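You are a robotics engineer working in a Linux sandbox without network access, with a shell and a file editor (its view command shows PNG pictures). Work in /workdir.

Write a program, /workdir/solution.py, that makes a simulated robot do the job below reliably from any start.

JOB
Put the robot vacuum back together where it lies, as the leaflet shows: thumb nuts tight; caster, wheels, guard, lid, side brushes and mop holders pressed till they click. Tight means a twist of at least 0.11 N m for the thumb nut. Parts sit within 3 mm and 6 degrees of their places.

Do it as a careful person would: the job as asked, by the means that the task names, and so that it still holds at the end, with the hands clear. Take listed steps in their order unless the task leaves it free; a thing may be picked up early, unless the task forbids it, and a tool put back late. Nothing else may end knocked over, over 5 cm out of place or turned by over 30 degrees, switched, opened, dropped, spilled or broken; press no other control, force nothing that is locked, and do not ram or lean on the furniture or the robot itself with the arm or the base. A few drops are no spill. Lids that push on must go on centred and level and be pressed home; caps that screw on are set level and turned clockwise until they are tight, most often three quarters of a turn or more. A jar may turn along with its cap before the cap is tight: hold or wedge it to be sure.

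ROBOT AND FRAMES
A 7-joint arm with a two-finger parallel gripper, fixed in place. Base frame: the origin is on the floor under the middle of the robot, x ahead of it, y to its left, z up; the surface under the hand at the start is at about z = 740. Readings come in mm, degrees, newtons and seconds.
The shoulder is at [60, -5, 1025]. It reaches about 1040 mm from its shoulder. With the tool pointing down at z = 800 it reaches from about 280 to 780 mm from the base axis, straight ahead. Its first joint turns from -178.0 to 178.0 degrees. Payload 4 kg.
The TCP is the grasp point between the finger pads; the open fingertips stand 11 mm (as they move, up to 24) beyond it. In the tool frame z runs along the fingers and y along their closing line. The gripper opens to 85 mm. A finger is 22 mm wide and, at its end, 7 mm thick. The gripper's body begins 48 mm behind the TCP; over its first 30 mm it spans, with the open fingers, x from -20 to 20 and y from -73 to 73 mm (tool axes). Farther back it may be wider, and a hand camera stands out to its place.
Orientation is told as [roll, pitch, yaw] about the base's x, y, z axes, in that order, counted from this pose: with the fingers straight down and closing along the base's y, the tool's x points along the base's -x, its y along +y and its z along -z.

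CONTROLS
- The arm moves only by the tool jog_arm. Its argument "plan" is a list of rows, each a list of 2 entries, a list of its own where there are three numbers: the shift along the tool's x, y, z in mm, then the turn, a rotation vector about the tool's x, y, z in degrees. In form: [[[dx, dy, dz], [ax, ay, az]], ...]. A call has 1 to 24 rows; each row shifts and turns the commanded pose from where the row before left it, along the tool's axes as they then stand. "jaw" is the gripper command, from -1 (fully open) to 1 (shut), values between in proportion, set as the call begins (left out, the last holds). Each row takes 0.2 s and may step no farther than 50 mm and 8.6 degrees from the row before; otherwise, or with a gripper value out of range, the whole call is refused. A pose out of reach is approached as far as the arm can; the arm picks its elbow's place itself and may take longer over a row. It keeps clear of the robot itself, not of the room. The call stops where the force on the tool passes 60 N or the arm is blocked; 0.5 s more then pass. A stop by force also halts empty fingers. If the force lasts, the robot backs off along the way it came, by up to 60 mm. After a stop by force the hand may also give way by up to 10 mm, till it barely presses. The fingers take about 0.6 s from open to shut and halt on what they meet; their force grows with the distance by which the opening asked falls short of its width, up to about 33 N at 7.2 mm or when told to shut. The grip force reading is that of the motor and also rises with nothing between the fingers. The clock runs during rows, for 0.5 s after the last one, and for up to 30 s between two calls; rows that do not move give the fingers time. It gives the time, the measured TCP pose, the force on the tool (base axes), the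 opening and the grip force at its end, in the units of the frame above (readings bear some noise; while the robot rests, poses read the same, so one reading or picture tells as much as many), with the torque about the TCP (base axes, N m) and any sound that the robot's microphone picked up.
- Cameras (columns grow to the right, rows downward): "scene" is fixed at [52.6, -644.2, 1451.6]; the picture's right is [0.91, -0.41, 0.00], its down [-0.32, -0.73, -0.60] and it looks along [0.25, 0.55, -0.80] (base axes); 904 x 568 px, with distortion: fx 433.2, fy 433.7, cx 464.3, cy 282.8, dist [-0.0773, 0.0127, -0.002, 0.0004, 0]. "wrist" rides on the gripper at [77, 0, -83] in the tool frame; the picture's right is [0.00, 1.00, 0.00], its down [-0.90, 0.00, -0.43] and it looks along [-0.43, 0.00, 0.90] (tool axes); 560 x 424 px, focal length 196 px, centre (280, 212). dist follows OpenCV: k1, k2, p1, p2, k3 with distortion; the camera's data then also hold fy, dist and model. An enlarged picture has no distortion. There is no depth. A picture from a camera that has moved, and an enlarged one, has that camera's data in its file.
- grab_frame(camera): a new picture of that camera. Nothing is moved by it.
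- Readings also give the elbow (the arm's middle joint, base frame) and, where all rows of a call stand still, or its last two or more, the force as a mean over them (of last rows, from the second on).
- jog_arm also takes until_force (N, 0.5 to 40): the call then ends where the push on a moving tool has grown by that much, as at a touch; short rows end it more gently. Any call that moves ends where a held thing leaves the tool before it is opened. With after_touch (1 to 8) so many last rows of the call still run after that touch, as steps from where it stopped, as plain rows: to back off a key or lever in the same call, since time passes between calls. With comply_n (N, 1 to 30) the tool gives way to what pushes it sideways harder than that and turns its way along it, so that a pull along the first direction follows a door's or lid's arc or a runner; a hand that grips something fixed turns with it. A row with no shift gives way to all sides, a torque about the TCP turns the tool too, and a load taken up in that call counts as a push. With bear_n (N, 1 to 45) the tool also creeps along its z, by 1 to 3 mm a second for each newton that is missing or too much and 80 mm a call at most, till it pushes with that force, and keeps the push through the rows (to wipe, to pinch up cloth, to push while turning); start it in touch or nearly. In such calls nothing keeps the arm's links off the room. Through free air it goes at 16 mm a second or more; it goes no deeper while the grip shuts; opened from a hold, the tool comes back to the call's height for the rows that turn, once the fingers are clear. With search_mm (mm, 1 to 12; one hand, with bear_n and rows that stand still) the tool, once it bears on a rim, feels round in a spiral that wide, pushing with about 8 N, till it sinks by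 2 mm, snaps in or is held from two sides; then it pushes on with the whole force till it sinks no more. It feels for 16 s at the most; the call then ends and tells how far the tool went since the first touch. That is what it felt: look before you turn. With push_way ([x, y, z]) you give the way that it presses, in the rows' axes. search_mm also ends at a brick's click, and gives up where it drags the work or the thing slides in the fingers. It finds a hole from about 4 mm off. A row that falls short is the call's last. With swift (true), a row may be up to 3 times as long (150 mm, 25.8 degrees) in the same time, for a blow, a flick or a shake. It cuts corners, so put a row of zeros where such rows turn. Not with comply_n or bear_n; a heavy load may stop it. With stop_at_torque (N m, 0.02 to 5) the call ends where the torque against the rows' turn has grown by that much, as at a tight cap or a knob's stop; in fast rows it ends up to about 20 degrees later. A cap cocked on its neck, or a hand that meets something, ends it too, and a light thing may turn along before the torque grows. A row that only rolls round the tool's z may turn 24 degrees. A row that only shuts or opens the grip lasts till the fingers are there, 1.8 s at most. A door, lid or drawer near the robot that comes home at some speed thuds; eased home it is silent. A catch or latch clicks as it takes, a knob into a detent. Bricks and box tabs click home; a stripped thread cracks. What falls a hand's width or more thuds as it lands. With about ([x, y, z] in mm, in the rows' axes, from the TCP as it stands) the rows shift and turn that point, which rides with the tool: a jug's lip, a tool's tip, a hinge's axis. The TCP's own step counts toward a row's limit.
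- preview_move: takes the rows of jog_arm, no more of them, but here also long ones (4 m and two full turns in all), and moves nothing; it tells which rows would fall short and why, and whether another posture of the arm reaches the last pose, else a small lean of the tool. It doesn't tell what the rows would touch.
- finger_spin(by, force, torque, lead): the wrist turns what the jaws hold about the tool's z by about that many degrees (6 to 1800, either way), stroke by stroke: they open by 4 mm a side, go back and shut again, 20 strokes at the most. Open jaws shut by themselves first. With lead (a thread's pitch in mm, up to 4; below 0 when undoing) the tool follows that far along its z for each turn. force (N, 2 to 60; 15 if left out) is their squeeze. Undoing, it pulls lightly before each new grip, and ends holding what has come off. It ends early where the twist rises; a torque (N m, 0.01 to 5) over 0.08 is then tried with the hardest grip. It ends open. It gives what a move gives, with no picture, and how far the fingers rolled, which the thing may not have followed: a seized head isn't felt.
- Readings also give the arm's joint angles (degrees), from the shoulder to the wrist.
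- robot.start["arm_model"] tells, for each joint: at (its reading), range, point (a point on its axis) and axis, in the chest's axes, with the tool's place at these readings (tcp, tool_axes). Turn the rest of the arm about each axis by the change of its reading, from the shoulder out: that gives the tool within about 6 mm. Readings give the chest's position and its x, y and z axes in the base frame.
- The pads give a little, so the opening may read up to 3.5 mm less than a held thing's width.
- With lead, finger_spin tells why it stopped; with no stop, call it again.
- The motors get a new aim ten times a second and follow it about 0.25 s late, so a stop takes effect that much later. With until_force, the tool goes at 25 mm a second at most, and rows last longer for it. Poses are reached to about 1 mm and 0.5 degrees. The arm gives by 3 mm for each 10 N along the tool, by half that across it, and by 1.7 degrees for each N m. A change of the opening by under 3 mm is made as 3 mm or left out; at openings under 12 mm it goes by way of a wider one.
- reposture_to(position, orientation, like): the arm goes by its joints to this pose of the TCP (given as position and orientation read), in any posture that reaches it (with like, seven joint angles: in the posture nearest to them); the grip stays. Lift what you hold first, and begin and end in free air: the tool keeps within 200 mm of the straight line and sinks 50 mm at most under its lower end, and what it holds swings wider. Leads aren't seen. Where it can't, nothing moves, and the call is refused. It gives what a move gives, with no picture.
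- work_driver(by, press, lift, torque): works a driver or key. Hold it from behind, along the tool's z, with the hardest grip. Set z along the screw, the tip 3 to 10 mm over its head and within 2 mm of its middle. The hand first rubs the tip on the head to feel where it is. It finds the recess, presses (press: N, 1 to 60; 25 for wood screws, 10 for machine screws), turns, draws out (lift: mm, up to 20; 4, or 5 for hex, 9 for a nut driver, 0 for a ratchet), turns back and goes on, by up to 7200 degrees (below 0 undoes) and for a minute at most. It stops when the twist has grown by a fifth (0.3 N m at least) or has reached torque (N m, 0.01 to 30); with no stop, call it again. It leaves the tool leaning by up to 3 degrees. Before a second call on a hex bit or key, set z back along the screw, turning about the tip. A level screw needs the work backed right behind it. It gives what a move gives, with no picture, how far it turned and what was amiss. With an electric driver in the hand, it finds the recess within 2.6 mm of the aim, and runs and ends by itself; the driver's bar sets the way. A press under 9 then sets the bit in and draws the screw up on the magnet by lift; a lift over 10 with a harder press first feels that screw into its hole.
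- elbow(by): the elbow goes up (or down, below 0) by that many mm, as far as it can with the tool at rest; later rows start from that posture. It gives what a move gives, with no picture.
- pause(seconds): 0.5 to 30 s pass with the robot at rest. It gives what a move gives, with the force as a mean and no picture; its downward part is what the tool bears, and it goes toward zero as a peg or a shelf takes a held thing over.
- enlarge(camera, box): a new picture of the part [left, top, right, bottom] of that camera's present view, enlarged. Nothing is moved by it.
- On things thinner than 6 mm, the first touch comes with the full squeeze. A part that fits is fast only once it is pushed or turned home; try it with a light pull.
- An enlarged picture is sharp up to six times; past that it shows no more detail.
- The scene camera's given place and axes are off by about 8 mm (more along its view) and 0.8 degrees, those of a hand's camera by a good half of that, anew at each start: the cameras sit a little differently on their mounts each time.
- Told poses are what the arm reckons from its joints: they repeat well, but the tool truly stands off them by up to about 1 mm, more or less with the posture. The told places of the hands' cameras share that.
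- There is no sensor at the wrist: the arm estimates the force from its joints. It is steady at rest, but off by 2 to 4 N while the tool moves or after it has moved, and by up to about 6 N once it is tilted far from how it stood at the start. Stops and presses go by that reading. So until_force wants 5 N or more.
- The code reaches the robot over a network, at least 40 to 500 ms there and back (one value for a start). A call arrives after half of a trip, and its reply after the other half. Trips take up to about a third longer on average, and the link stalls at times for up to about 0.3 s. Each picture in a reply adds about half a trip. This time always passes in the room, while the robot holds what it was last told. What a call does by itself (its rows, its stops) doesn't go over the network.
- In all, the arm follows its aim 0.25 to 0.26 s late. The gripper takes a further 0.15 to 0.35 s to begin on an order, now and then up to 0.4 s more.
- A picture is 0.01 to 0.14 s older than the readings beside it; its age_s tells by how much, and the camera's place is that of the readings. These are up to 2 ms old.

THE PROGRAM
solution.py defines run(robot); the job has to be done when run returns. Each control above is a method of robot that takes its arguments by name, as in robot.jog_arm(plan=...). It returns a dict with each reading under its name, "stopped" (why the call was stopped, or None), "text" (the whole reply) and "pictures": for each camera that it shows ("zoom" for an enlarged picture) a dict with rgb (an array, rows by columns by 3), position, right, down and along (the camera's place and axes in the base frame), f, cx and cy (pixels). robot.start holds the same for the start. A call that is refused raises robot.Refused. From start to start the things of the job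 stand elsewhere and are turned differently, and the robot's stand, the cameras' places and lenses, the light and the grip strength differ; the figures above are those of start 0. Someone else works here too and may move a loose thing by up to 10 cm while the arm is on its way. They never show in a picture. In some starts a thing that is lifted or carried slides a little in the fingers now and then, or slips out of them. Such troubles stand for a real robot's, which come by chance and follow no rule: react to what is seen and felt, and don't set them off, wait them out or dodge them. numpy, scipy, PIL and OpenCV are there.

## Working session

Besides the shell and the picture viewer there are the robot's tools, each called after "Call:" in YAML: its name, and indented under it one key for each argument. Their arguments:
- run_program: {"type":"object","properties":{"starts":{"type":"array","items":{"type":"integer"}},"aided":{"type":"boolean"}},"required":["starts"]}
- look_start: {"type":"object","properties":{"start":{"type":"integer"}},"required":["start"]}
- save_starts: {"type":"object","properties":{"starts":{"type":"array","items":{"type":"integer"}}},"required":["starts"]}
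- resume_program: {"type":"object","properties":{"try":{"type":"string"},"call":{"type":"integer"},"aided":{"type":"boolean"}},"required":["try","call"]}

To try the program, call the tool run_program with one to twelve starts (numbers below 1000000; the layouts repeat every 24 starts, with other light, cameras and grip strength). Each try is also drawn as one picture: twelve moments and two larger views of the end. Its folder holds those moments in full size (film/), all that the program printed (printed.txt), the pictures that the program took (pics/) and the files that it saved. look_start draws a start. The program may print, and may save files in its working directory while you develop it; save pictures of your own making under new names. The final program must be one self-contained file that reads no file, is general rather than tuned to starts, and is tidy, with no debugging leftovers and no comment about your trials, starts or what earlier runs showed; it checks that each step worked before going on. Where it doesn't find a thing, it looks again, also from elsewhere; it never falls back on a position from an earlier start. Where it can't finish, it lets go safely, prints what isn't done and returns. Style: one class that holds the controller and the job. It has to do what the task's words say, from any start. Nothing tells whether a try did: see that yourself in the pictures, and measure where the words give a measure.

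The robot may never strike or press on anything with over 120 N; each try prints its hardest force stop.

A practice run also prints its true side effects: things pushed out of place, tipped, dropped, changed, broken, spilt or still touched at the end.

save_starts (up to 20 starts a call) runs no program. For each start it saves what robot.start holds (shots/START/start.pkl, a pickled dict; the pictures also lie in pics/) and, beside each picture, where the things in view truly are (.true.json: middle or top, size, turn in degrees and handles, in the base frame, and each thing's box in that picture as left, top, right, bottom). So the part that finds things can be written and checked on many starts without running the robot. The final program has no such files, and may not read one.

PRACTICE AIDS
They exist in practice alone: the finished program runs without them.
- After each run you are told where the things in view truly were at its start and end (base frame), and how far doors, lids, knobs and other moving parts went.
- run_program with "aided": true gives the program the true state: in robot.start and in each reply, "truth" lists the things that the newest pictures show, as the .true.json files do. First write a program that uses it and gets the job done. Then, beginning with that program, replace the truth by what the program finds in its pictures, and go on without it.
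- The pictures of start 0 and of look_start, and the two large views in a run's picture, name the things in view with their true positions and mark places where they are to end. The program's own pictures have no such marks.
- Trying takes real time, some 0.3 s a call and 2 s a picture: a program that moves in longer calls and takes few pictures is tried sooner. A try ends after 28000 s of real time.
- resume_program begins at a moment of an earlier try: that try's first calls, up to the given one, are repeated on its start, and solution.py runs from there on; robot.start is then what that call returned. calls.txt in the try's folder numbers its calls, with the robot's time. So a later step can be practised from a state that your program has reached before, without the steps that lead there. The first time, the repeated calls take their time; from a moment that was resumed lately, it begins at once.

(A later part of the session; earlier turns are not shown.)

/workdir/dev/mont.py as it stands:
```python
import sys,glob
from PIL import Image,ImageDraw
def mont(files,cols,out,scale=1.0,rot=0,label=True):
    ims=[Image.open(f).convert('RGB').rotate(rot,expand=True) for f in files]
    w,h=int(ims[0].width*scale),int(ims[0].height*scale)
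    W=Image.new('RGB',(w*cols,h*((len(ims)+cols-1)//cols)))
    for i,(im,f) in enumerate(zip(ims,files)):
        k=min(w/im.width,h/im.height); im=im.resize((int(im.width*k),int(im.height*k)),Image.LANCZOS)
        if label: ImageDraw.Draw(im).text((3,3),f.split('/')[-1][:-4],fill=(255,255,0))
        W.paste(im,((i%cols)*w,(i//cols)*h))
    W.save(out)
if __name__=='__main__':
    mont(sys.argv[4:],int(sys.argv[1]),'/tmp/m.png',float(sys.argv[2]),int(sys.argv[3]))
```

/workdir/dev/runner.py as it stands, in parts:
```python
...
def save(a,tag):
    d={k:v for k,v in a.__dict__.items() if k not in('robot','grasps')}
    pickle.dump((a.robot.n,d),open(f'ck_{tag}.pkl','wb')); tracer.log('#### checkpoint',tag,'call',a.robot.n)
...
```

```bash
cd /workdir; grep -h '##' runs/013_start0/log.txt | grep -v 'vacuum \[' | cut -c1-220 | sed 's/^## //' | awk '/checkpoint/{printf "\n%s\n",$0;next}{printf "%s | ",$0}' | cut -c1-1500; grep -h 'sound\|click' runs/013_start0/log.txt | grep -v '##' | sed 's/.*{/{/' | cut -c1-200 | head -20
```

```text
vacuum 0.79 | lens [-2.50 -0.72 -0.94 -0.15 0.24 -0.03] [430.11 -79.27 805.92] | lens [-2.50 -0.72 -0.93 -0.15 0.24 -0.03] [430.10 -79.27 805.92] | leaflet [690.56 -154.74 739.82] 2.05 0.80 0.65 [920.10 -779.27 920.10 655.73 210.10 655.73 210.10 -779.27] | forget thumb nut 0.51 0.41 | forget ball caster 0.13 0.77 | forget battery cover 0.27 0.25 | 
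#### checkpoint 0 call 103
located water cartridge [392.45 -606.98 739.92] 1.00 1.88 | move water cartridge final True tilt 0 skew 0 | approach [0.04 0.13 0.01 0.00 -0.00 0.14] 0.89 | gripped water cartridge 26 25.80 32.70 -0.28 | hold [0.42 0.43 0.12 0.07 -0.94 0.15] 1.00 | hold [0.19 0.12 0.01 -0.01 0.78 -0.26] 0.91 | hold [0.06 -0.01 -0.02 -0.05 0.14 -0.01] 0.96 | lowered -16.61 -16.32 | pushed -0.20 False | 
#### checkpoint 1 call 132
forget foam filter 0.68 0.17 | forget foam filter 0.66 0.31 | forget foam filter 0.35 0.34 | forget ball caster -0.14 0.42 | forget foam filter -0.27 0.51 | forget foam filter 0.49 0.20 | located ball caster [367.67 409.28 754.96] -0.00 1.73 | move ball caster final False tilt -90 skew 0 | approach [0.27 -0.11 0.00 0.00 -0.00 0.06] 0.86 | gripped ball caster 30 30.00 32.30 -0.02 | hold [-1.36 0.40 0.27 0.13 0.38 -0.21] 0.90 | hold [-0.07 0.02 0.06 0.05 0.07 -0.02] 0.97 | set down -0.09 | located ball caster [352.94 476.98 754.97] -0.00 1.82 | move ball caster final False tilt 60 skew -24 | approach [0.31 -0.65 -0.01 -0.00 -0.00 -0.01] 0.90 | gripped ball caster 30 31.90 31.40 0.10 | hold [-1.25 -0.40 0.10 -0.01 1.19 -0.42] 0.65 | hold [-0.17 0.14 0.34 0.11 0.08 -0.21] 0.82 | set down 4.06 | located ball caster [339.06 458.75 739.92] 1.00 1.45 | move ball caster final True tilt 0 skew 0 | approach [0.23 0.31 0.01 0.00 0.00 -0.00] 0.91 | gripped ball caster 30 30.00 27.00 -0.38 | hold [-1.01 0.48 -0.05 -0.02 0.18 0.05] 0.97 | hold [-0.32 -0.05 0.28 0.08 -0.49 -0.02] 0.94 | hold [0.25 0.02 -0.22 -0.05 0.36 0.10] 0.94 | lowered -14.01 -14.12 | pushed 9.77 False | 
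#### checkpoint 2 call 258
located battery pack [506.70 142.19 739.93] 1.00 1.87 | move battery pack final True tilt 0 skew 0 | approach [-0.05 0.12 0.02 0.00 0.00 -0.03] 0.98 | gripped battery pack 38 38.00 27.40 0.22 | hold [0.45 0.56 0.20 0.11 -0.18 0.00] 0.97 | hold [2.46 0.46 1.84 -0.15 2.29 0.56] 0.40 | hold [-1.62 -0.34 2.35 -0.05 -0.82 -0.66] 0.87 | lowered -21.26 -20.13 | pushed 0.11 False | 
#### checkpoint 3 call 284
located battery cover [445.37 337.62 739.92] 1.00 1.95 | move battery cover final True tilt 0 skew 0 | approach [0.23 0.29 0.02 0.00 -0.00 0.04] 0.80 | gripped battery cover 40 39.90 32.50 -0.02 | hold [-0.79 0.45 0.31 -0.04 0.07 -0.35] 0.88 | hold [-0.17 -0.01 0.00 0.02 -0.32 0.04] 0.89 | hold [0.05 0.02 -0.01 0.03 0.07 -0.01] 0.97 | lowered -0.10 -3 | pushed -0.22 False | 
#### checkpoint 4 call 311
located thumb nut [524.06 286.34 739.92] 1.00 1.92 | move thumb nut final True tilt 0 skew 0 | approach [0.02 0.03 0.00 0.00 0.00 0.00] 0.71 | gripped thumb nut 22 22.80 27.30 -0.20 | hold [-0.33 0.36 -0.03 0.02 -0.10 -0.00] 0.45 | hold [-0.01 0.08 0.03 0.00 -0.00 -0.00] 0.70 | hold [0.95 -0.13 0.25 0.00 -0.09 0.00] 0.53 | lowered 10.68 0.50 | spun 9.47 ['chest axes: [[1.0, 0.0, 0.0], [0.0, 1.0, 0.0], [0.0, 0.0, 1.0]]', 'fingers rolled: 940.0', 'strokes: 6'] | spun 7.18 ['chest axes: [[1.0, 0.0, 0.0], [0.0, 1.0, 0.0], [0.0, 0.0, 1.0]]', 'fingers rolled: 890.0', 'strokes: 6'] | spun 6.68 ['fingers rolled: 336.0', 'strokes: 4', 'stopped: the twist at the wrist rose to the torque asked for'] | pushed 0.42 False | 
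#### checkpoint 5 call 340
forget battery cover 0.56 0.12 | forget battery cover 0.36 0.29 | forget roller guard 0.36 0.50 | forget foam filter -0.69 0.12 | forget ball caster -0.19 0.25 | forget foam filter 0.38 0.31 | forget foam filter -0.58 0.09 | forget ball caster -0.26 0.31 | forget foam filter -0.08 0.36 | FAILED it is not to be seen | 
#### checkpoint 6 call 443
located brush roller [265.94 227.05 739.92] 1.00 1.62 | move brush roller final True tilt 0 skew 0 | approach [-0.34 -0.48 0.03 -0.00 0.00 0.01] 0.96 | gripped brush roller 25 27.00 32.80 0.03 | hold [-0.76 0.04 0.21 0.00 -0.78 -0.03] 0.88 | hold [0.11 0.05 -0.12 0.01 0.56 0.29] 0.85 | hold [0.02 0.05 -0.04 0.01 0.16 -0.06] 0.80 | lowered -9.01 -9.73 | pushed -0.39 False | 
#### checkpoint 7 call 472
forget battery cover -0.37 0.25 | forget side brush 0.20 0.57 | forget thumb nut 0.11 0.54 | located roller guard [353.03 226.04 739.92] 1.00 1.64 | move roller guard final True tilt 0 skew 0 | approach [0.38 -0.33 -0.05 0.00 -0.00 0.15] 0.76 | gripped roller guard 58 58.10 31.90 -0.37 | hold [-0.70 0.54 0.30 0.06 0.03 -0.04] 0.76 | hold [0.05 0.44 2.58 -0.12 -2.71 -0.14] 0.54 | hold [0.25 -0.43 1.00 -0.03 -1.88 0.08] 0.61 | lowered 1.21 -7 | searched -0.54 ['chest position: [-0.2, 0.3, 1024.6]', 'chest axes: [[1.0, 0.0, 0.0003], [0.0, 1.0, -0.0002], [-0.0003, 0.0002, 1.0]]'] | lowered -0.94 -7 | pushed 0.03 False | 
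#### checkpoint 8 call 536
located dust cassette [296.25 -308.54 739.89] 1.00 1.85 | move dust cassette final True tilt 0 skew 0 | approach [0.18 -0.22 0.03 0.00 -0.00 -0.09] 0.84 | gripped dust cassette 56 55.90 32.60 -0.65 | hold [0.40 0.72 0.64 -0.07 -0.41 0.35] 0.99 | hold [-0.06 0.10 -0.10 -0.11 -0.13 0.01] 0.98 | hold [0.11 0.07 -0.01 -0.19 0.12 -0.04] 0.90 | lowered -21.66 -24.36 | pushed 0.15 False | 
#### checkpoint 9 call 564
located foam filter [389.27 -319.10 739.92] 1.00 1.89 | move foam filter final True tilt 0 skew 0 | approach [-0.30 0.40 0.02 0.00 -0.00 -0.24] 0.97 | gripped foam filter 42 36.90 1.30 0.35 | FAILED the fingers did not close on it | 
#### checkpoint 10 call 577
located pleated filter [332.96 -449.51 739.92] 1.00 1.86 | move pleated filter final True tilt 0 skew 0 | approach [0.22 0.14 0.03 0.00 0.00 0.07] 0.97 | gripped pleated filter 42 42.20 32.10 -0.25 | hold [-1.22 0.50 0.29 0.11 0.02 -0.22] 0.95 | hold [0.03 0.07 0.20 -0.14 0.07 -0.08] 0.96 | hold [0.25 0.02 -0.29 -0.07 0.28 -0.04] 0.95 | lowered -1.13 -4.97 | searched -6.13 ['chest axes: [[1.0, 0.0, 0.0], [0.0, 1.0, 0.0], [0.0, 0.0, 1.0]]', 'stopped in row 3: it sank and bears again, or is held from two sides; the commanded pose is now the measured one'] | pushed -6.07 False | 
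#### checkpoint 11 call 606
located cassette lid [287.04 -542.46 739.90] 1.00 1.98 | move cassette lid final True tilt 0 skew 0 | approach [-0.13 -0.04 -0.03 -0.00 0.00 -0.17] 0.72 | gripped cassette lid 40 39.90 32.70 0.05 | hold [0.71 0.62 0.94 0.10 0.01 -0.22] 0.89 | hold [-0.47 -0.11 0.44 0.15 -0.42 0.00] 0.84 | hold [-0.21 0.04 0.48 -0.00 1.15 0.04] 0.76 | lowered -0.99 -7 | searched -2.78 ['chest axes: [[1.0, 0.0, 0.0], [0.0, 1.0, 0.0], [0.0, 0.0, 1.0]]', 'stopped in row 3: it sank and bears again, or is held from two sides; the commanded pose is now the measured one'] | lowered -3.29 -7 | pushed 0.20 False | 
#### checkpoint 12 call 637
located side brush [574.01 -611.01 739.91] 1.00 1.36 | move side brush final True tilt 15 skew 0 | approach [0.12 -0.49 -0.00 0.00 0.00 0.61] 0.50 | gripped side brush 27 25.50 32.70 -0.23 | hold [-0.20 0.59 -0.01 -0.03 -0.35 0.41] 0.54 | hold [1.07 0.36 0.42 0.03 0.06 -0.03] 0.45 | hold [0.24 -0.71 0.34 -0.05 0.00 -0.02] 0.60 | lowered 1.79 -3 | pushed -0.77 False | 
#### checkpoint 13 call 665
located side brush [472.73 -561.91 739.91] 1.00 1.32 | move side brush final True tilt 0 skew 0 | approach [-0.06 -0.16 -0.00 0.00 0.00 0.12] 0.45 | FAILED it no longer lies where it was seen | 
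#### checkpoint 14 call 674
located drive wheel [552.45 274.84 757.91] -0.00 1.46 | move drive wheel final False tilt 75 skew 0 | approach [-0.11 -0.32 -0.01 -0.00 -0.00 -0.15] 0.87 | gripped drive wheel 58.60 59.70 27.40 -0.01 | hold [-0.29 0.43 -0.08 0.13 0.53 0.22] 0.86 | hold [-0.10 -0.20 0.63 -0.05 0.18 0.03] 0.78 | set down 0.06 | located drive wheel [500.74 220.69 739.92] 1.00 1.55 | move drive wheel final True tilt 0 skew 0 | approach [-0.50 0.15 0.01 0.00 0.00 0.32] 0.67 | gripped drive wheel 20.40 20.10 25.70 0.22 | hold [-0.77 0.27 -0.21 -0.09 -0.13 0.27] 0.75 | hold [-0.33 0.23 0.35 0.04 -1.24 -0.02] 0.66 | hold [-0.15 0.10 0.42 0.05 -0.20 -0.16] 0.71 | lowered -2.04 -33 | searched -29.44 ['chest axes: [[1.0, 0.0, 0.0], [0.0, 1.0, 0.0], [0.0, 0.0, 1.0]]', 'stopped in row 3: it sank and bears again, or is held from two sides; the commanded pose is now the measured one'] | lowered -29.54 -33 | pushed -0.09 False | 
#### checkpoint 15 call 726
located drive wheel [667.57 151.90 757.91] -0.00 1.44 | move drive wheel final False tilt 90 skew 0 | approach [-0.20 -0.15 0.02 -0.00 -0.00 0.58] 0.83 | gripped drive wheel 58.60 59.70 29.60 -0.19 | hold [-0.61 0.34 0.01 0.04 0.53 0.34] 0.79 | hold [0.05 -0.03 -0.09 -0.00 -0.10 0.27] 0.72 | set down 0.32 | located drive wheel [471.19 209.40 757.90] -0.00 1.55 | move drive wheel final False tilt 75 skew 0 | approach [-0.21 0.21 0.00 0.00 -0.00 0.21] 0.85 | gripped drive wheel 58.60 59.70 29.00 0.44 | hold [-0.09 0.41 0.10 0.19 0.34 -0.08] 0.88 | hold [-0.05 -0.04 0.41 0.02 -0.01 -0.10] 0.82 | set down -0.22 | located drive wheel [500.39 220.15 739.92] 1.00 1.51 | move drive wheel final True tilt 0 skew 0 | approach [-0.53 0.19 0.00 0.00 0.00 -0.25] 0.68 | gripped drive wheel 20.40 20.10 26.00 -0.38 | hold [0.02 0.16 -0.20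 -0.12 0.28 -0.41] 0.74 | hold [1.15 0.34 -0.04 0.14 -2.39 0.19] 0.70 | hold [1.66 -0.01 -0.06 -0.07 2.33 -0.05] 0.69 | lowered -21.52 -33 | pushed -0.26 False | FAILED the arm was stopped on its way | 
#### checkpoint 16 call 796
located mop holder [505.03 -298.14 739.89] 1.00 1.99 | move mop holder final True tilt 0 skew 0 | approach [0.15 0.01 -0.03 -0.00 -0.00 0.00] 0.79 | gripped mop holder 24 23.60 32.70 0.16 | hold [-0.08 0.52 -0.20 -0.02 -0.04 0.00] 0.89 | hold [-0.07 0.00 0.15 0.03 -0.26 -0.00] 0.91 | hold [0.06 0.03 -0.07 -0.03 0.15 0.00] 0.93 | lowered 7.78 -3 | searched 3.97 ['chest axes: [[1.0, 0.0, 0.0], [0.0, 1.0, 0.0], [0.0, 0.0, 1.0]]', 'stopped in row 3: it sank and bears again, or is held from two sides; the commanded pose is now the measured one'] | lowered 1.37 -3 | pushed 1.61 False | 
#### checkpoint 17 call 824
located mop holder [483.90 -432.07 739.88] 1.00 1.99 | move mop holder final True tilt 0 skew 0 | approach [-0.05 -0.06 -0.00 0.00 -0.00 0.00] 0.83 | gripped mop holder 24 23.60 33.00 -0.35 | hold [0.30 0.59 0.11 0.00 -0.16 0.00] 0.91 | hold [-0.02 -0.02 0.03 -0.06 -0.18 0.00] 0.83 | hold [0.04 -0.00 -0.12 0.00 0.30 0.00] 0.93 | lowered 6.68 -3 | searched 3.88 ['chest axes: [[1.0, 0.0, 0.0], [0.0, 1.0, 0.0], [0.0, 0.0, 1.0]]', 'stopped in row 3: it sank and bears again, or is held from two sides; the commanded pose is now the measured one'] | lowered 3.98 -3 | pushed 1.55 False | 
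#### checkpoint 18 call 853
located mop pad [585.57 -441.02 739.91] 1.00 1.85 | move mop pad final True tilt 0 skew 0 | approach [0.02 -0.20 0.01 0.00 0.00 -0.00] 0.92 | gripped mop pad 58 57.80 12.70 -0.01 | hold [0.43 0.46 -0.14 0.04 -0.75 0.00] 0.72 | hold [-0.04 0.01 -0.00 0.03 -0.25 -0.00] 0.73 | hold [-0.12 -0.01 0.19 0.03 -0.29 0.00] 0.75 | lowered 4.82 0.30 | pushed 1.37 False | 
#### checkpoint 19 call 880
located mop pad [625.86 -298.83 739.91] 1.00 1.86 | move mop pad final True tilt 0 skew 0 | approach [-0.17 0.13 0.01 0.00 0.00 0.00] 0.88 | gripped mop pad 58 57.80 12.90 0.99 | hold [-0.10 0.52 -0.59 0.06 -1.93 -0.00] 0.81 | hold [-0.16 0.07 0.20 -0.06 -0.60 -0.00] 0.80 | hold [-0.01 -0.04 0.03 -0.03 0.01 0.00] 0.81 | lowered 3.78 0.30 | pushed 1.53 False | 
#### checkpoint 20 call 906
```

View /workdir/runs/013_start0/film.png

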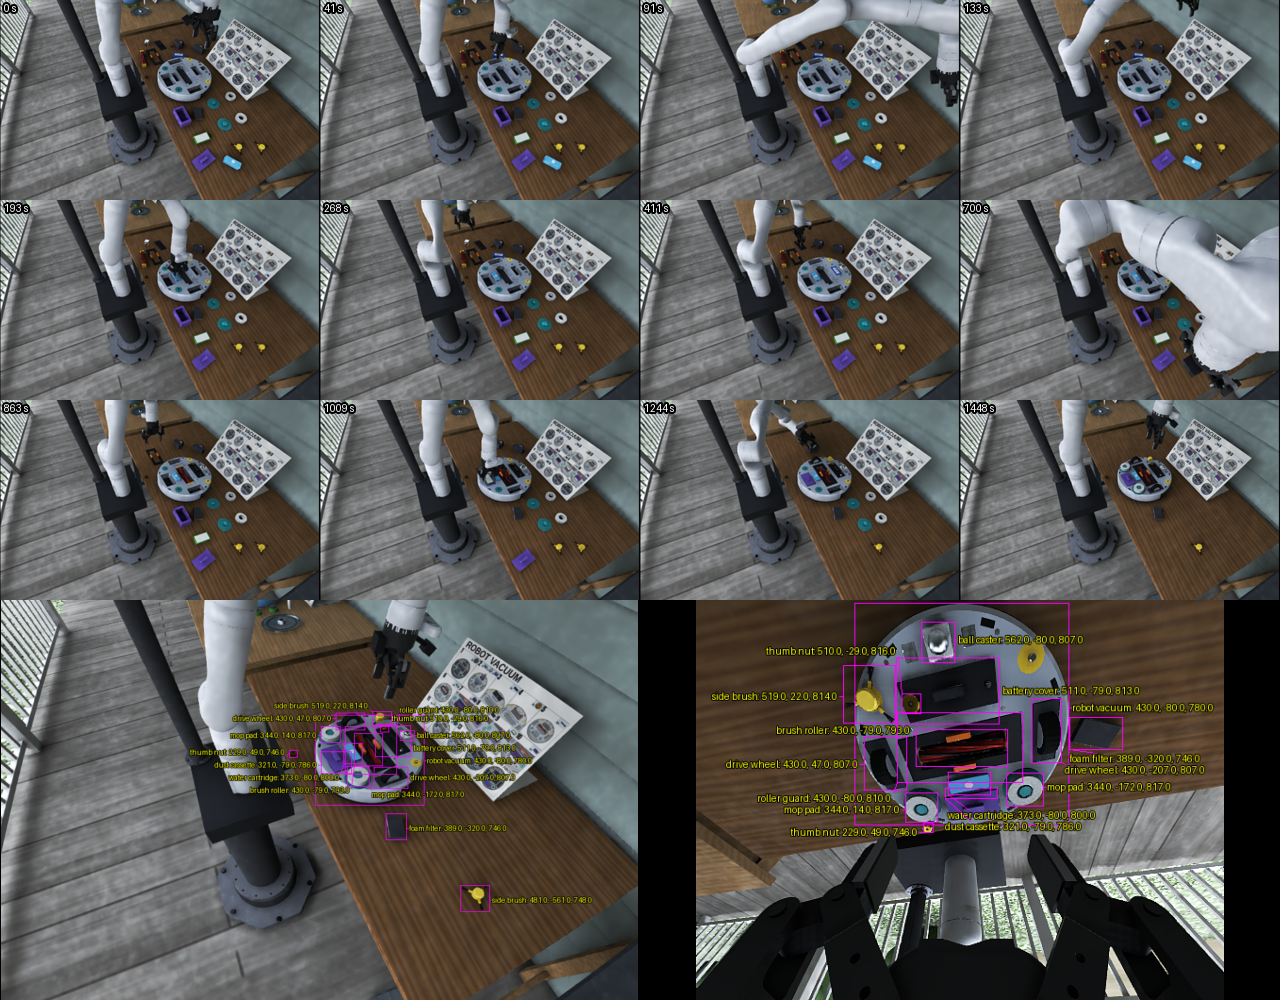

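```bash
cd /workdir/runs/013_start0; grep -B4 -A1 '## pushed' log.txt | grep -v '^--' | cut -c1-170 | sed -n '7,12p;37,42p;55,90p'; grep -o "{'[a-z ]*" log.txt | sort | uniq -c; awk '/checkpoint 15/,/checkpoint 16/' log.txt | tail -8 | cut -c1-400
```

```text
   t352 [563.30 -78.70 831.30] lean 0 F [-0.10 0.10 -1.30] w 39.90 0.00 j3 -1 j7 8 err 0.5  
   t353 [563.10 -77.90 881.30] lean 0 F [-0.40 0.00 -1.40] w 39.90 0.10 j3 -2 j7 8 err 1.1  
   t354 [562.60 -79.10 885.20] lean 0 F [-0.50 -0.10 -2.20] w 0.00 26.30 j3 -2 j7 8 err 0.5  
   t359 [562.90 -78.90 850.80] lean 0 F [-1.60 0.90 0.90] w 0.00 26.10 j3 -1 j7 8 err 24.9 stopped in row 23: the force on the tool changed by as much as was asked; the c
## pushed 9.77 False
   t360 [562.00 -79.40 884.50] lean 0 F [0.00 -1.00 -1.30] w 0.00 26.50 j3 -2 j7 8 err 0.8  
   t908 [431.10 -80.40 833.70] lean 3 F [-0.40 -0.50 1.00] w 68.00 0.00 j3 6 j7 -80 err 1.0  
   t909 [430.50 -78.80 883.50] lean 3 F [0.30 -0.80 0.40] w 68.00 0.10 j3 6 j7 -80 err 1.1  
   t911 [430.30 -79.70 857.70] lean 0 F [1.10 -1.00 0.60] w 42.20 0.10 j3 4 j7 -75 err 0.9  
   t914 [431.20 -79.70 840.10] lean 0 F [-1.40 -0.30 4.60] w 42.60 0.00 j3 5 j7 -74 err 20.1 stopped in row 14: the force on the tool changed by as much as was asked; the
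## pushed 0.03 False
   t915 [429.40 -78.80 858.20] lean 0 F [-0.30 -1.30 -1.20] w 42.60 0.00 j3 5 j7 -75 err 0.7  
   t1060 [319.60 -78.50 836.10] lean 1 F [0.30 -2.20 1.80] w 50.20 0.00 j3 1 j7 16 err 4.1  
   t1061 [319.90 -77.40 881.90] lean 1 F [-0.40 -2.10 1.00] w 50.20 0.00 j3 1 j7 16 err 4.3  
   t1063 [321.40 -79.60 862.20] lean 0 F [-0.40 0.00 0.50] w 0.00 24.90 j3 1 j7 17 err 0.8  
   t1067 [321.30 -79.60 844.90] lean 0 F [0.30 -1.60 3.60] w 0.00 22.90 j3 1 j7 17 err 20.2 stopped in row 14: the force on the tool changed by as much as was asked; the 
## pushed 0.20 False
   t1067 [321.30 -78.60 862.00] lean 0 F [-0.50 -1.10 0.90] w 0.00 24.30 j3 1 j7 17 err 0.8  
   t1099 [523.50 24.70 839.80] lean 15 F [0.80 -0.30 0.70] w 35.70 0.00 j3 -20 j7 50 err 0.5  
   t1100 [516.70 18.00 888.40] lean 15 F [0.90 -1.60 0.40] w 35.70 0.10 j3 -22 j7 51 err 0.9  
   t1101 [525.70 26.90 868.30] lean 0 F [0.60 -1.90 1.90] w 0.00 26.60 j3 -12 j7 35 err 0.7  
   t1106 [525.40 26.60 845.00] lean 0 F [-1.40 -1.80 4.60] w 0.00 22.80 j3 -11 j7 34 err 19.3 stopped in row 18: the force on the tool changed by as much as was asked; th
## pushed -0.77 False
   t1106 [526.70 27.20 868.30] lean 0 F [0.20 -1.10 0.60] w 0.00 27.00 j3 -12 j7 35 err 0.9  
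   t1185 [430.70 46.90 837.30] lean 1 F [0.90 -1.30 0.80] w 30.40 0.20 j3 6 j7 -2 err 3.6  
   t1186 [430.20 47.10 883.70] lean 1 F [1.60 -0.90 -0.80] w 30.40 0.20 j3 6 j7 -3 err 0.5  
   t1188 [430.40 46.80 905.40] lean 0 F [1.30 -2.30 0.10] w 0.00 23.50 j3 6 j7 -4 err 1.1  
   t1193 [429.50 47.00 861.80] lean 0 F [0.20 -1.60 3.50] w 0.00 23.40 j3 6 j7 -3 err 15.1 stopped in row 24: the force on the tool changed by as much as was asked; the c
## pushed -0.09 False
   t1194 [430.90 47.90 906.10] lean 0 F [-0.40 -1.60 0.10] w 0.00 23.30 j3 6 j7 -4 err 0.7  
   t1283 [429.80 -206.30 843.80] lean 1 F [0.30 -1.50 1.00] w 30.40 0.10 j3 9 j7 36 err 0.0  
   t1284 [429.10 -206.70 893.40] lean 1 F [-0.20 -0.60 0.70] w 30.40 0.10 j3 10 j7 35 err 0.8  
   t1285 [430.60 -206.00 905.40] lean 0 F [1.40 -1.70 -0.40] w 0.00 26.30 j3 10 j7 34 err 0.6  
   t1291 [431.20 -206.60 861.70] lean 0 F [-4.00 2.60 31.30] w 0.00 23.40 j3 9 j7 35 err 14.9  {'heard': 'snap'}
## pushed -0.26 False
   t1291 [430.00 -205.80 892.20] lean 1 F [-0.10 -2.40 -0.10] w 0.00 26.50 j3 10 j7 34 err 13.8  
   t1327 [342.90 12.50 836.60] lean 1 F [0.30 -1.60 1.70] w 33.40 0.20 j3 4 j7 5 err 0.1  
   t1328 [343.70 11.30 888.80] lean 1 F [-0.30 -0.10 0.70] w 33.40 0.10 j3 5 j7 3 err 2.3  
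   t1330 [342.90 13.20 870.40] lean 0 F [1.00 -1.70 0.80] w 0.00 26.70 j3 5 j7 -0 err 2.2  
   t1334 [342.30 13.50 846.90] lean 0 F [-1.40 -1.60 1.50] w 0.00 23.10 j3 5 j7 1 err 21.6 stopped in row 16: the force on the tool changed by as much as was asked; the c
## pushed 1.61 False
   t1334 [343.60 13.20 868.00] lean 0 F [0.10 -1.80 0.00] w 0.00 26.60 j3 5 j7 0 err 1.1  
   t1374 [342.20 -172.90 838.30] lean 1 F [0.20 -0.90 0.70] w 33.80 0.10 j3 14 j7 14 err 0.6  
   t1375 [342.00 -173.50 888.60] lean 1 F [0.10 -1.90 -0.50] w 33.80 0.10 j3 16 j7 11 err 0.4  
   t1376 [342.80 -172.80 868.60] lean 0 F [0.80 -2.20 0.00] w 0.00 26.20 j3 16 j7 11 err 0.9  
   t1380 [343.50 -172.20 846.90] lean 0 F [0.20 -0.60 1.70] w 0.00 22.90 j3 15 j7 12 err 21.6 stopped in row 16: the force on the tool changed by as much as was asked; th
## pushed 1.55 False
   t1381 [342.50 -172.30 868.20] lean 0 F [0.80 -0.10 -0.70] w 0.00 26.70 j3 16 j7 11 err 0.7  
      3 {'fingers rolled
      8 {'heard
     30 {'stopped in row 
      6 {'the tool went since the first touch
   t1284 [429.10 -206.70 893.40] lean 1 F [-0.20 -0.60 0.70] w 30.40 0.10 j3 10 j7 35 err 0.8  
   t1285 [430.60 -206.00 905.40] lean 0 F [1.40 -1.70 -0.40] w 0.00 26.30 j3 10 j7 34 err 0.6  
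   t1291 [431.20 -206.60 861.70] lean 0 F [-4.00 2.60 31.30] w 0.00 23.40 j3 9 j7 35 err 14.9  {'heard': 'snap'}
## pushed -0.26 False
   t1291 [430.00 -205.80 892.20] lean 1 F [-0.10 -2.40 -0.10] w 0.00 26.50 j3 10 j7 34 err 13.8  
## FAILED the arm was stopped on its way
   t1293 [429.80 -206.20 942.40] lean 1 F [0.40 -0.90 0.50] w 0.00 26.50 j3 10 j7 33 err 0.6  
#### checkpoint 16 call 796
```

```bash
cd /workdir/runs/013_start0; grep -n "heard\|checkpoint\|since the first" log.txt | sed 's/F \[/F[/; s/ j3.*err/ err/; s/stopped in row [0-9]*: the force[^{]*//' | cut -c1-330 | grep -B1 'heard\|since' | grep -v '^--'; awk '/checkpoint 4 /,/checkpoint 5 /' log.txt | tail -14 | cut -c1-260
```

```text
139:#### checkpoint 1 call 132
293:   t359 [562.90 -78.90 850.80] lean 0 F[-1.60 0.90 0.90] w 0.00 26.10 err 24.9 {'heard': 'snap', 'stopped in row 23': "the force on the tool changed by as much as was asked; the commanded pose now lies on the row's line, as far along as the tool got"}
568:#### checkpoint 7 call 472
639:   t905 [430.30 -80.30 834.10] lean 4 F[-8.50 8.10 8.10] w 58.10 32.60 err 3.1  {'the tool went since the first touch': [0.0, -2.1, -1.7]}
646:   t914 [431.20 -79.70 840.10] lean 0 F[-1.40 -0.30 4.60] w 42.60 0.00 err 20.1 {'heard': 'snap', 'stopped in row 14': "the force on the tool changed by as much as was asked; the commanded pose now lies on the row's line, as far along as the tool got"}
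708:#### checkpoint 10 call 577
742:   t1009 [319.80 -82.20 828.30] lean 1 F[0.80 0.20 1.90] w 42.20 31.80 err 5.8 stopped in row 3: it sank and bears again, or is held from two sides; the commanded pose is now the measured one {'the tool went since the first touch': [-2.1, -1.5, -4.8], 'stopped in row 3': 'it sank and bears again, or is held from two sides; t
750:#### checkpoint 11 call 606
785:   t1057 [319.60 -78.50 836.20] lean 1 F[-0.10 -2.60 2.20] w 39.90 32.40 err 3.1 stopped in row 3: it sank and bears again, or is held from two sides; the commanded pose is now the measured one {'the tool went since the first touch': [-2.5, 0.4, -1.6], 'stopped in row 3': 'it sank and bears again, or is held from two sides; 
792:   t1067 [321.30 -79.60 844.90] lean 0 F[0.30 -1.60 3.60] w 0.00 22.90 err 20.2 {'heard': 'snap', 'stopped in row 14': "the force on the tool changed by as much as was asked; the commanded pose now lies on the row's line, as far along as the tool got"}
795:#### checkpoint 12 call 637
832:   t1106 [525.40 26.60 845.00] lean 0 F[-1.40 -1.80 4.60] w 0.00 22.80 err 19.3 {'heard': 'snap', 'stopped in row 18': "the force on the tool changed by as much as was asked; the commanded pose now lies on the row's line, as far along as the tool got"}
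849:#### checkpoint 14 call 674
912:   t1181 [430.60 47.00 837.30] lean 1 F[0.50 -0.90 1.80] w 20.10 25.40 err 27.5 stopped in row 3: it sank and bears again, or is held from two sides; the commanded pose is now the measured one {'the tool went since the first touch': [0.5, -1.0, -26.9], 'stopped in row 3': 'it sank and bears again, or is held from two sides; 
919:   t1193 [429.50 47.00 861.80] lean 0 F[0.20 -1.60 3.50] w 0.00 23.40 err 15.1 {'heard': 'snap', 'stopped in row 24': "the force on the tool changed by as much as was asked; the commanded pose now lies on the row's line, as far along as the tool got"}
922:#### checkpoint 15 call 726
1014:   t1291 [431.20 -206.60 861.70] lean 0 F[-4.00 2.60 31.30] w 0.00 23.40 err 14.9  {'heard': 'snap'}
1019:#### checkpoint 16 call 796
1051:   t1324 [342.80 12.50 839.20] lean 1 F[0.10 -1.00 1.80] w 23.60 32.50 err 4.2 stopped in row 3: it sank and bears again, or is held from two sides; the commanded pose is now the measured one {'the tool went since the first touch': [0.0, -0.9, -2.9], 'stopped in row 3': 'it sank and bears again, or is held from two sides; t
1053:   t1325 [342.90 12.50 836.60] lean 1 F[0.60 -1.40 -4.40] w 23.60 32.10 err 4.4 {'heard': 'snap', 'stopped in row 5': "the force on the tool changed by as much as was asked; the commanded pose now lies on the row's line, as far along as the tool got"}
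1061:#### checkpoint 17 call 824
1094:   t1370 [342.40 -172.90 838.80] lean 1 F[1.30 -0.60 1.50] w 23.60 32.10 err 2.9 stopped in row 3: it sank and bears again, or is held from two sides; the commanded pose is now the measured one {'the tool went since the first touch': [0.4, -0.6, -2.2], 'stopped in row 3': 'it sank and bears again, or is held from two sides;
1101:   t1380 [343.50 -172.20 846.90] lean 0 F[0.20 -0.60 1.70] w 0.00 22.90 err 21.6 {'heard': 'snap', 'stopped in row 16': "the force on the tool changed by as much as was asked; the commanded pose now lies on the row's line, as far along as the tool got"}
   t456 [509.70 -28.90 843.10] lean 1 F [-0.70 0.10 1.50] w 22.40 27.30 j3 -2 j7 2 err 10.2 stopped in row 9: the force on the tool changed by as much as was asked; the commanded pose now lies on the row's line, as far along as the tool got {'stopped in row 9'
## lowered 10.68 0.50
   t518 [510.00 -28.70 841.90] lean 0 F [0.10 -0.20 -0.60] w 34.60 0.20 j3 59 j7 -176 err 139.4  {'fingers rolled': 940.0, 'strokes': 6}
## spun 9.47 ['chest axes: [[1.0, 0.0, 0.0], [0.0, 1.0, 0.0], [0.0, 0.0, 1.0]]', 'fingers rolled: 940.0', 'strokes: 6']
   t588 [510.30 -29.20 839.60] lean 1 F [-0.50 -0.40 -0.10] w 34.60 0.00 j3 57 j7 -168 err 9.8  {'fingers rolled': 890.0, 'strokes': 6}
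## spun 7.18 ['chest axes: [[1.0, 0.0, 0.0], [0.0, 1.0, 0.0], [0.0, 0.0, 1.0]]', 'fingers rolled: 890.0', 'strokes: 6']
   t628 [510.50 -28.70 839.10] lean 0 F [-1.50 -0.70 -1.40] w 34.60 0.00 j3 42 j7 -119 err 58.0 the twist at the wrist rose to the torque asked for {'fingers rolled': 336.0, 'strokes': 4}
## spun 6.68 ['fingers rolled: 336.0', 'strokes: 4', 'stopped: the twist at the wrist rose to the torque asked for']
   t629 [510.50 -28.70 889.50] lean 0 F [0.10 0.40 -1.10] w 34.60 0.00 j3 45 j7 -123 err 0.5  
   t634 [510.80 -29.10 869.80] lean 0 F [-0.10 -0.50 0.40] w 0.00 26.10 j3 4 j7 6 err 0.8  
   t637 [510.40 -28.80 845.80] lean 0 F [-0.50 0.40 0.50] w 0.00 23.20 j3 3 j7 6 err 20.4 stopped in row 14: the force on the tool changed by as much as was asked; the commanded pose now lies on the row's line, as far along as the tool got {'stopped in row 14'
## pushed 0.42 False
   t638 [510.70 -28.30 870.10] lean 0 F [-0.50 -0.60 -0.60] w 0.00 26.40 j3 3 j7 6 err 0.7  
#### checkpoint 5 call 340
```

```bash
cd /workdir/runs/013_start0; ls v*.jpg | tail -1; python3 - <<'E'
from PIL import Image
import glob
f=sorted(glob.glob('pics/*_zoom.png'))[-1]; print(f)
a=Image.open(f).resize((1120,848),Image.LANCZOS); a.save('/tmp/m.png')
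E
```

```text
v244.jpg
pics/968_zoom.png
```

View /tmp/m.png

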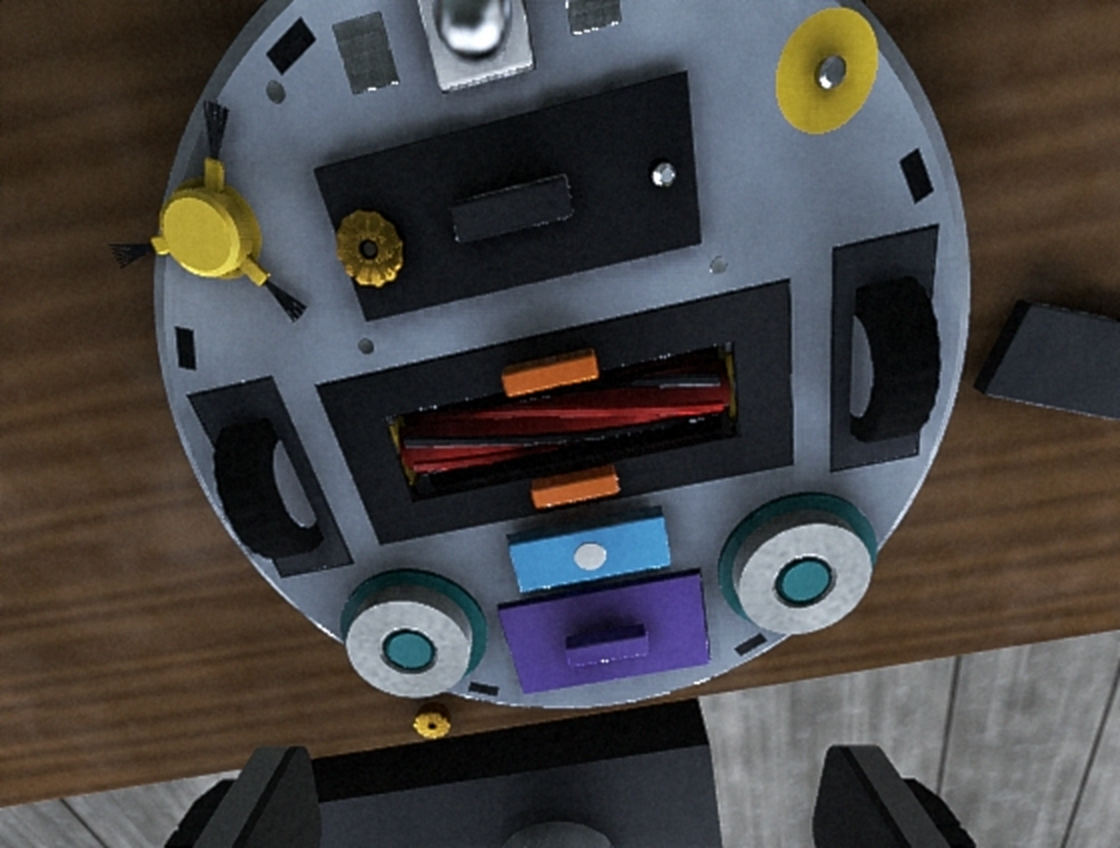

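```bash
cd /workdir/runs/013_start0; grep -B7 -A2 'set down 4.06' log.txt | cut -c1-190; for k in 'gripped battery pack' 'gripped roller guard' 'located ball caster' 'located side brush' 'located thumb nut' 'forget thumb' 'gripped cassette lid' 'gripped pleated'; do echo "$k: $(grep -A24 "$k" log.txt | grep '^   view' | head -6 | tr -d '\n')"; done
```

```text
   t312 [332.40 468.60 869.90] lean 59 F [2.50 -0.20 -1.50] w 31.90 31.00 j3 25 j7 -126 err 0.4  
   t314 [332.70 469.10 870.40] lean 59 F [2.40 -0.90 -1.30] w 31.90 31.30 j3 2 j7 -134 err 0.8  
   t315 [332.20 468.60 821.20] lean 59 F [2.00 0.00 -0.70] w 31.90 30.50 j3 3 j7 -137 err 0.3  
## hold [-0.17 0.14 0.34 0.11 0.08 -0.21] 0.82
   view 53
   t316 [332.80 468.30 792.40] lean 59 F [3.00 -1.50 -0.10] w 31.90 30.50 j3 3 j7 -138 err 0.9  
   t319 [332.00 468.80 780.80] lean 59 F [2.50 -0.60 1.50] w 31.90 30.20 j3 3 j7 -139 err 9.1 stopped in row 11: the force on the tool changed by as much as was asked; the commanded pose now
## set down 4.06
   t321 [332.00 468.80 780.80] lean 59 F [2.60 -0.60 0.50] w 42.60 0.00 j3 3 j7 -139 err 0.0  
   t322 [312.40 492.30 812.90] lean 59 F [3.90 -0.70 -1.50] w 42.60 0.00 j3 4 j7 -135 err 1.2  
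gripped battery pack:    view 65   view 66   view 67   view 68   view 69
gripped roller guard:    view 138   view 139   view 140   view 141   view 142
located ball caster:    view 45   view 46   view 47   view 48   view 50   view 51
located side brush:    view 171   view 172   view 173   view 174   view 175   view 176
located thumb nut:    view 79   view 80   view 81   view 82   view 83   view 84
forget thumb:    view 10   view 11   view 12   view 13   view 14   view 15
gripped cassette lid:    view 165   view 166   view 167   view 168   view 169
gripped pleated:    view 157   view 158   view 159   view 160   view 161
```

```bash
cd /workdir/runs/013_start0; python3 ../../dev/mont.py 4 0.72 0 v0{50,51,52,53,65,66,68}.jpg v{138,139,141,171,172,173}.jpg v0{81,84,10}.jpg
```

```text
(no output)
```

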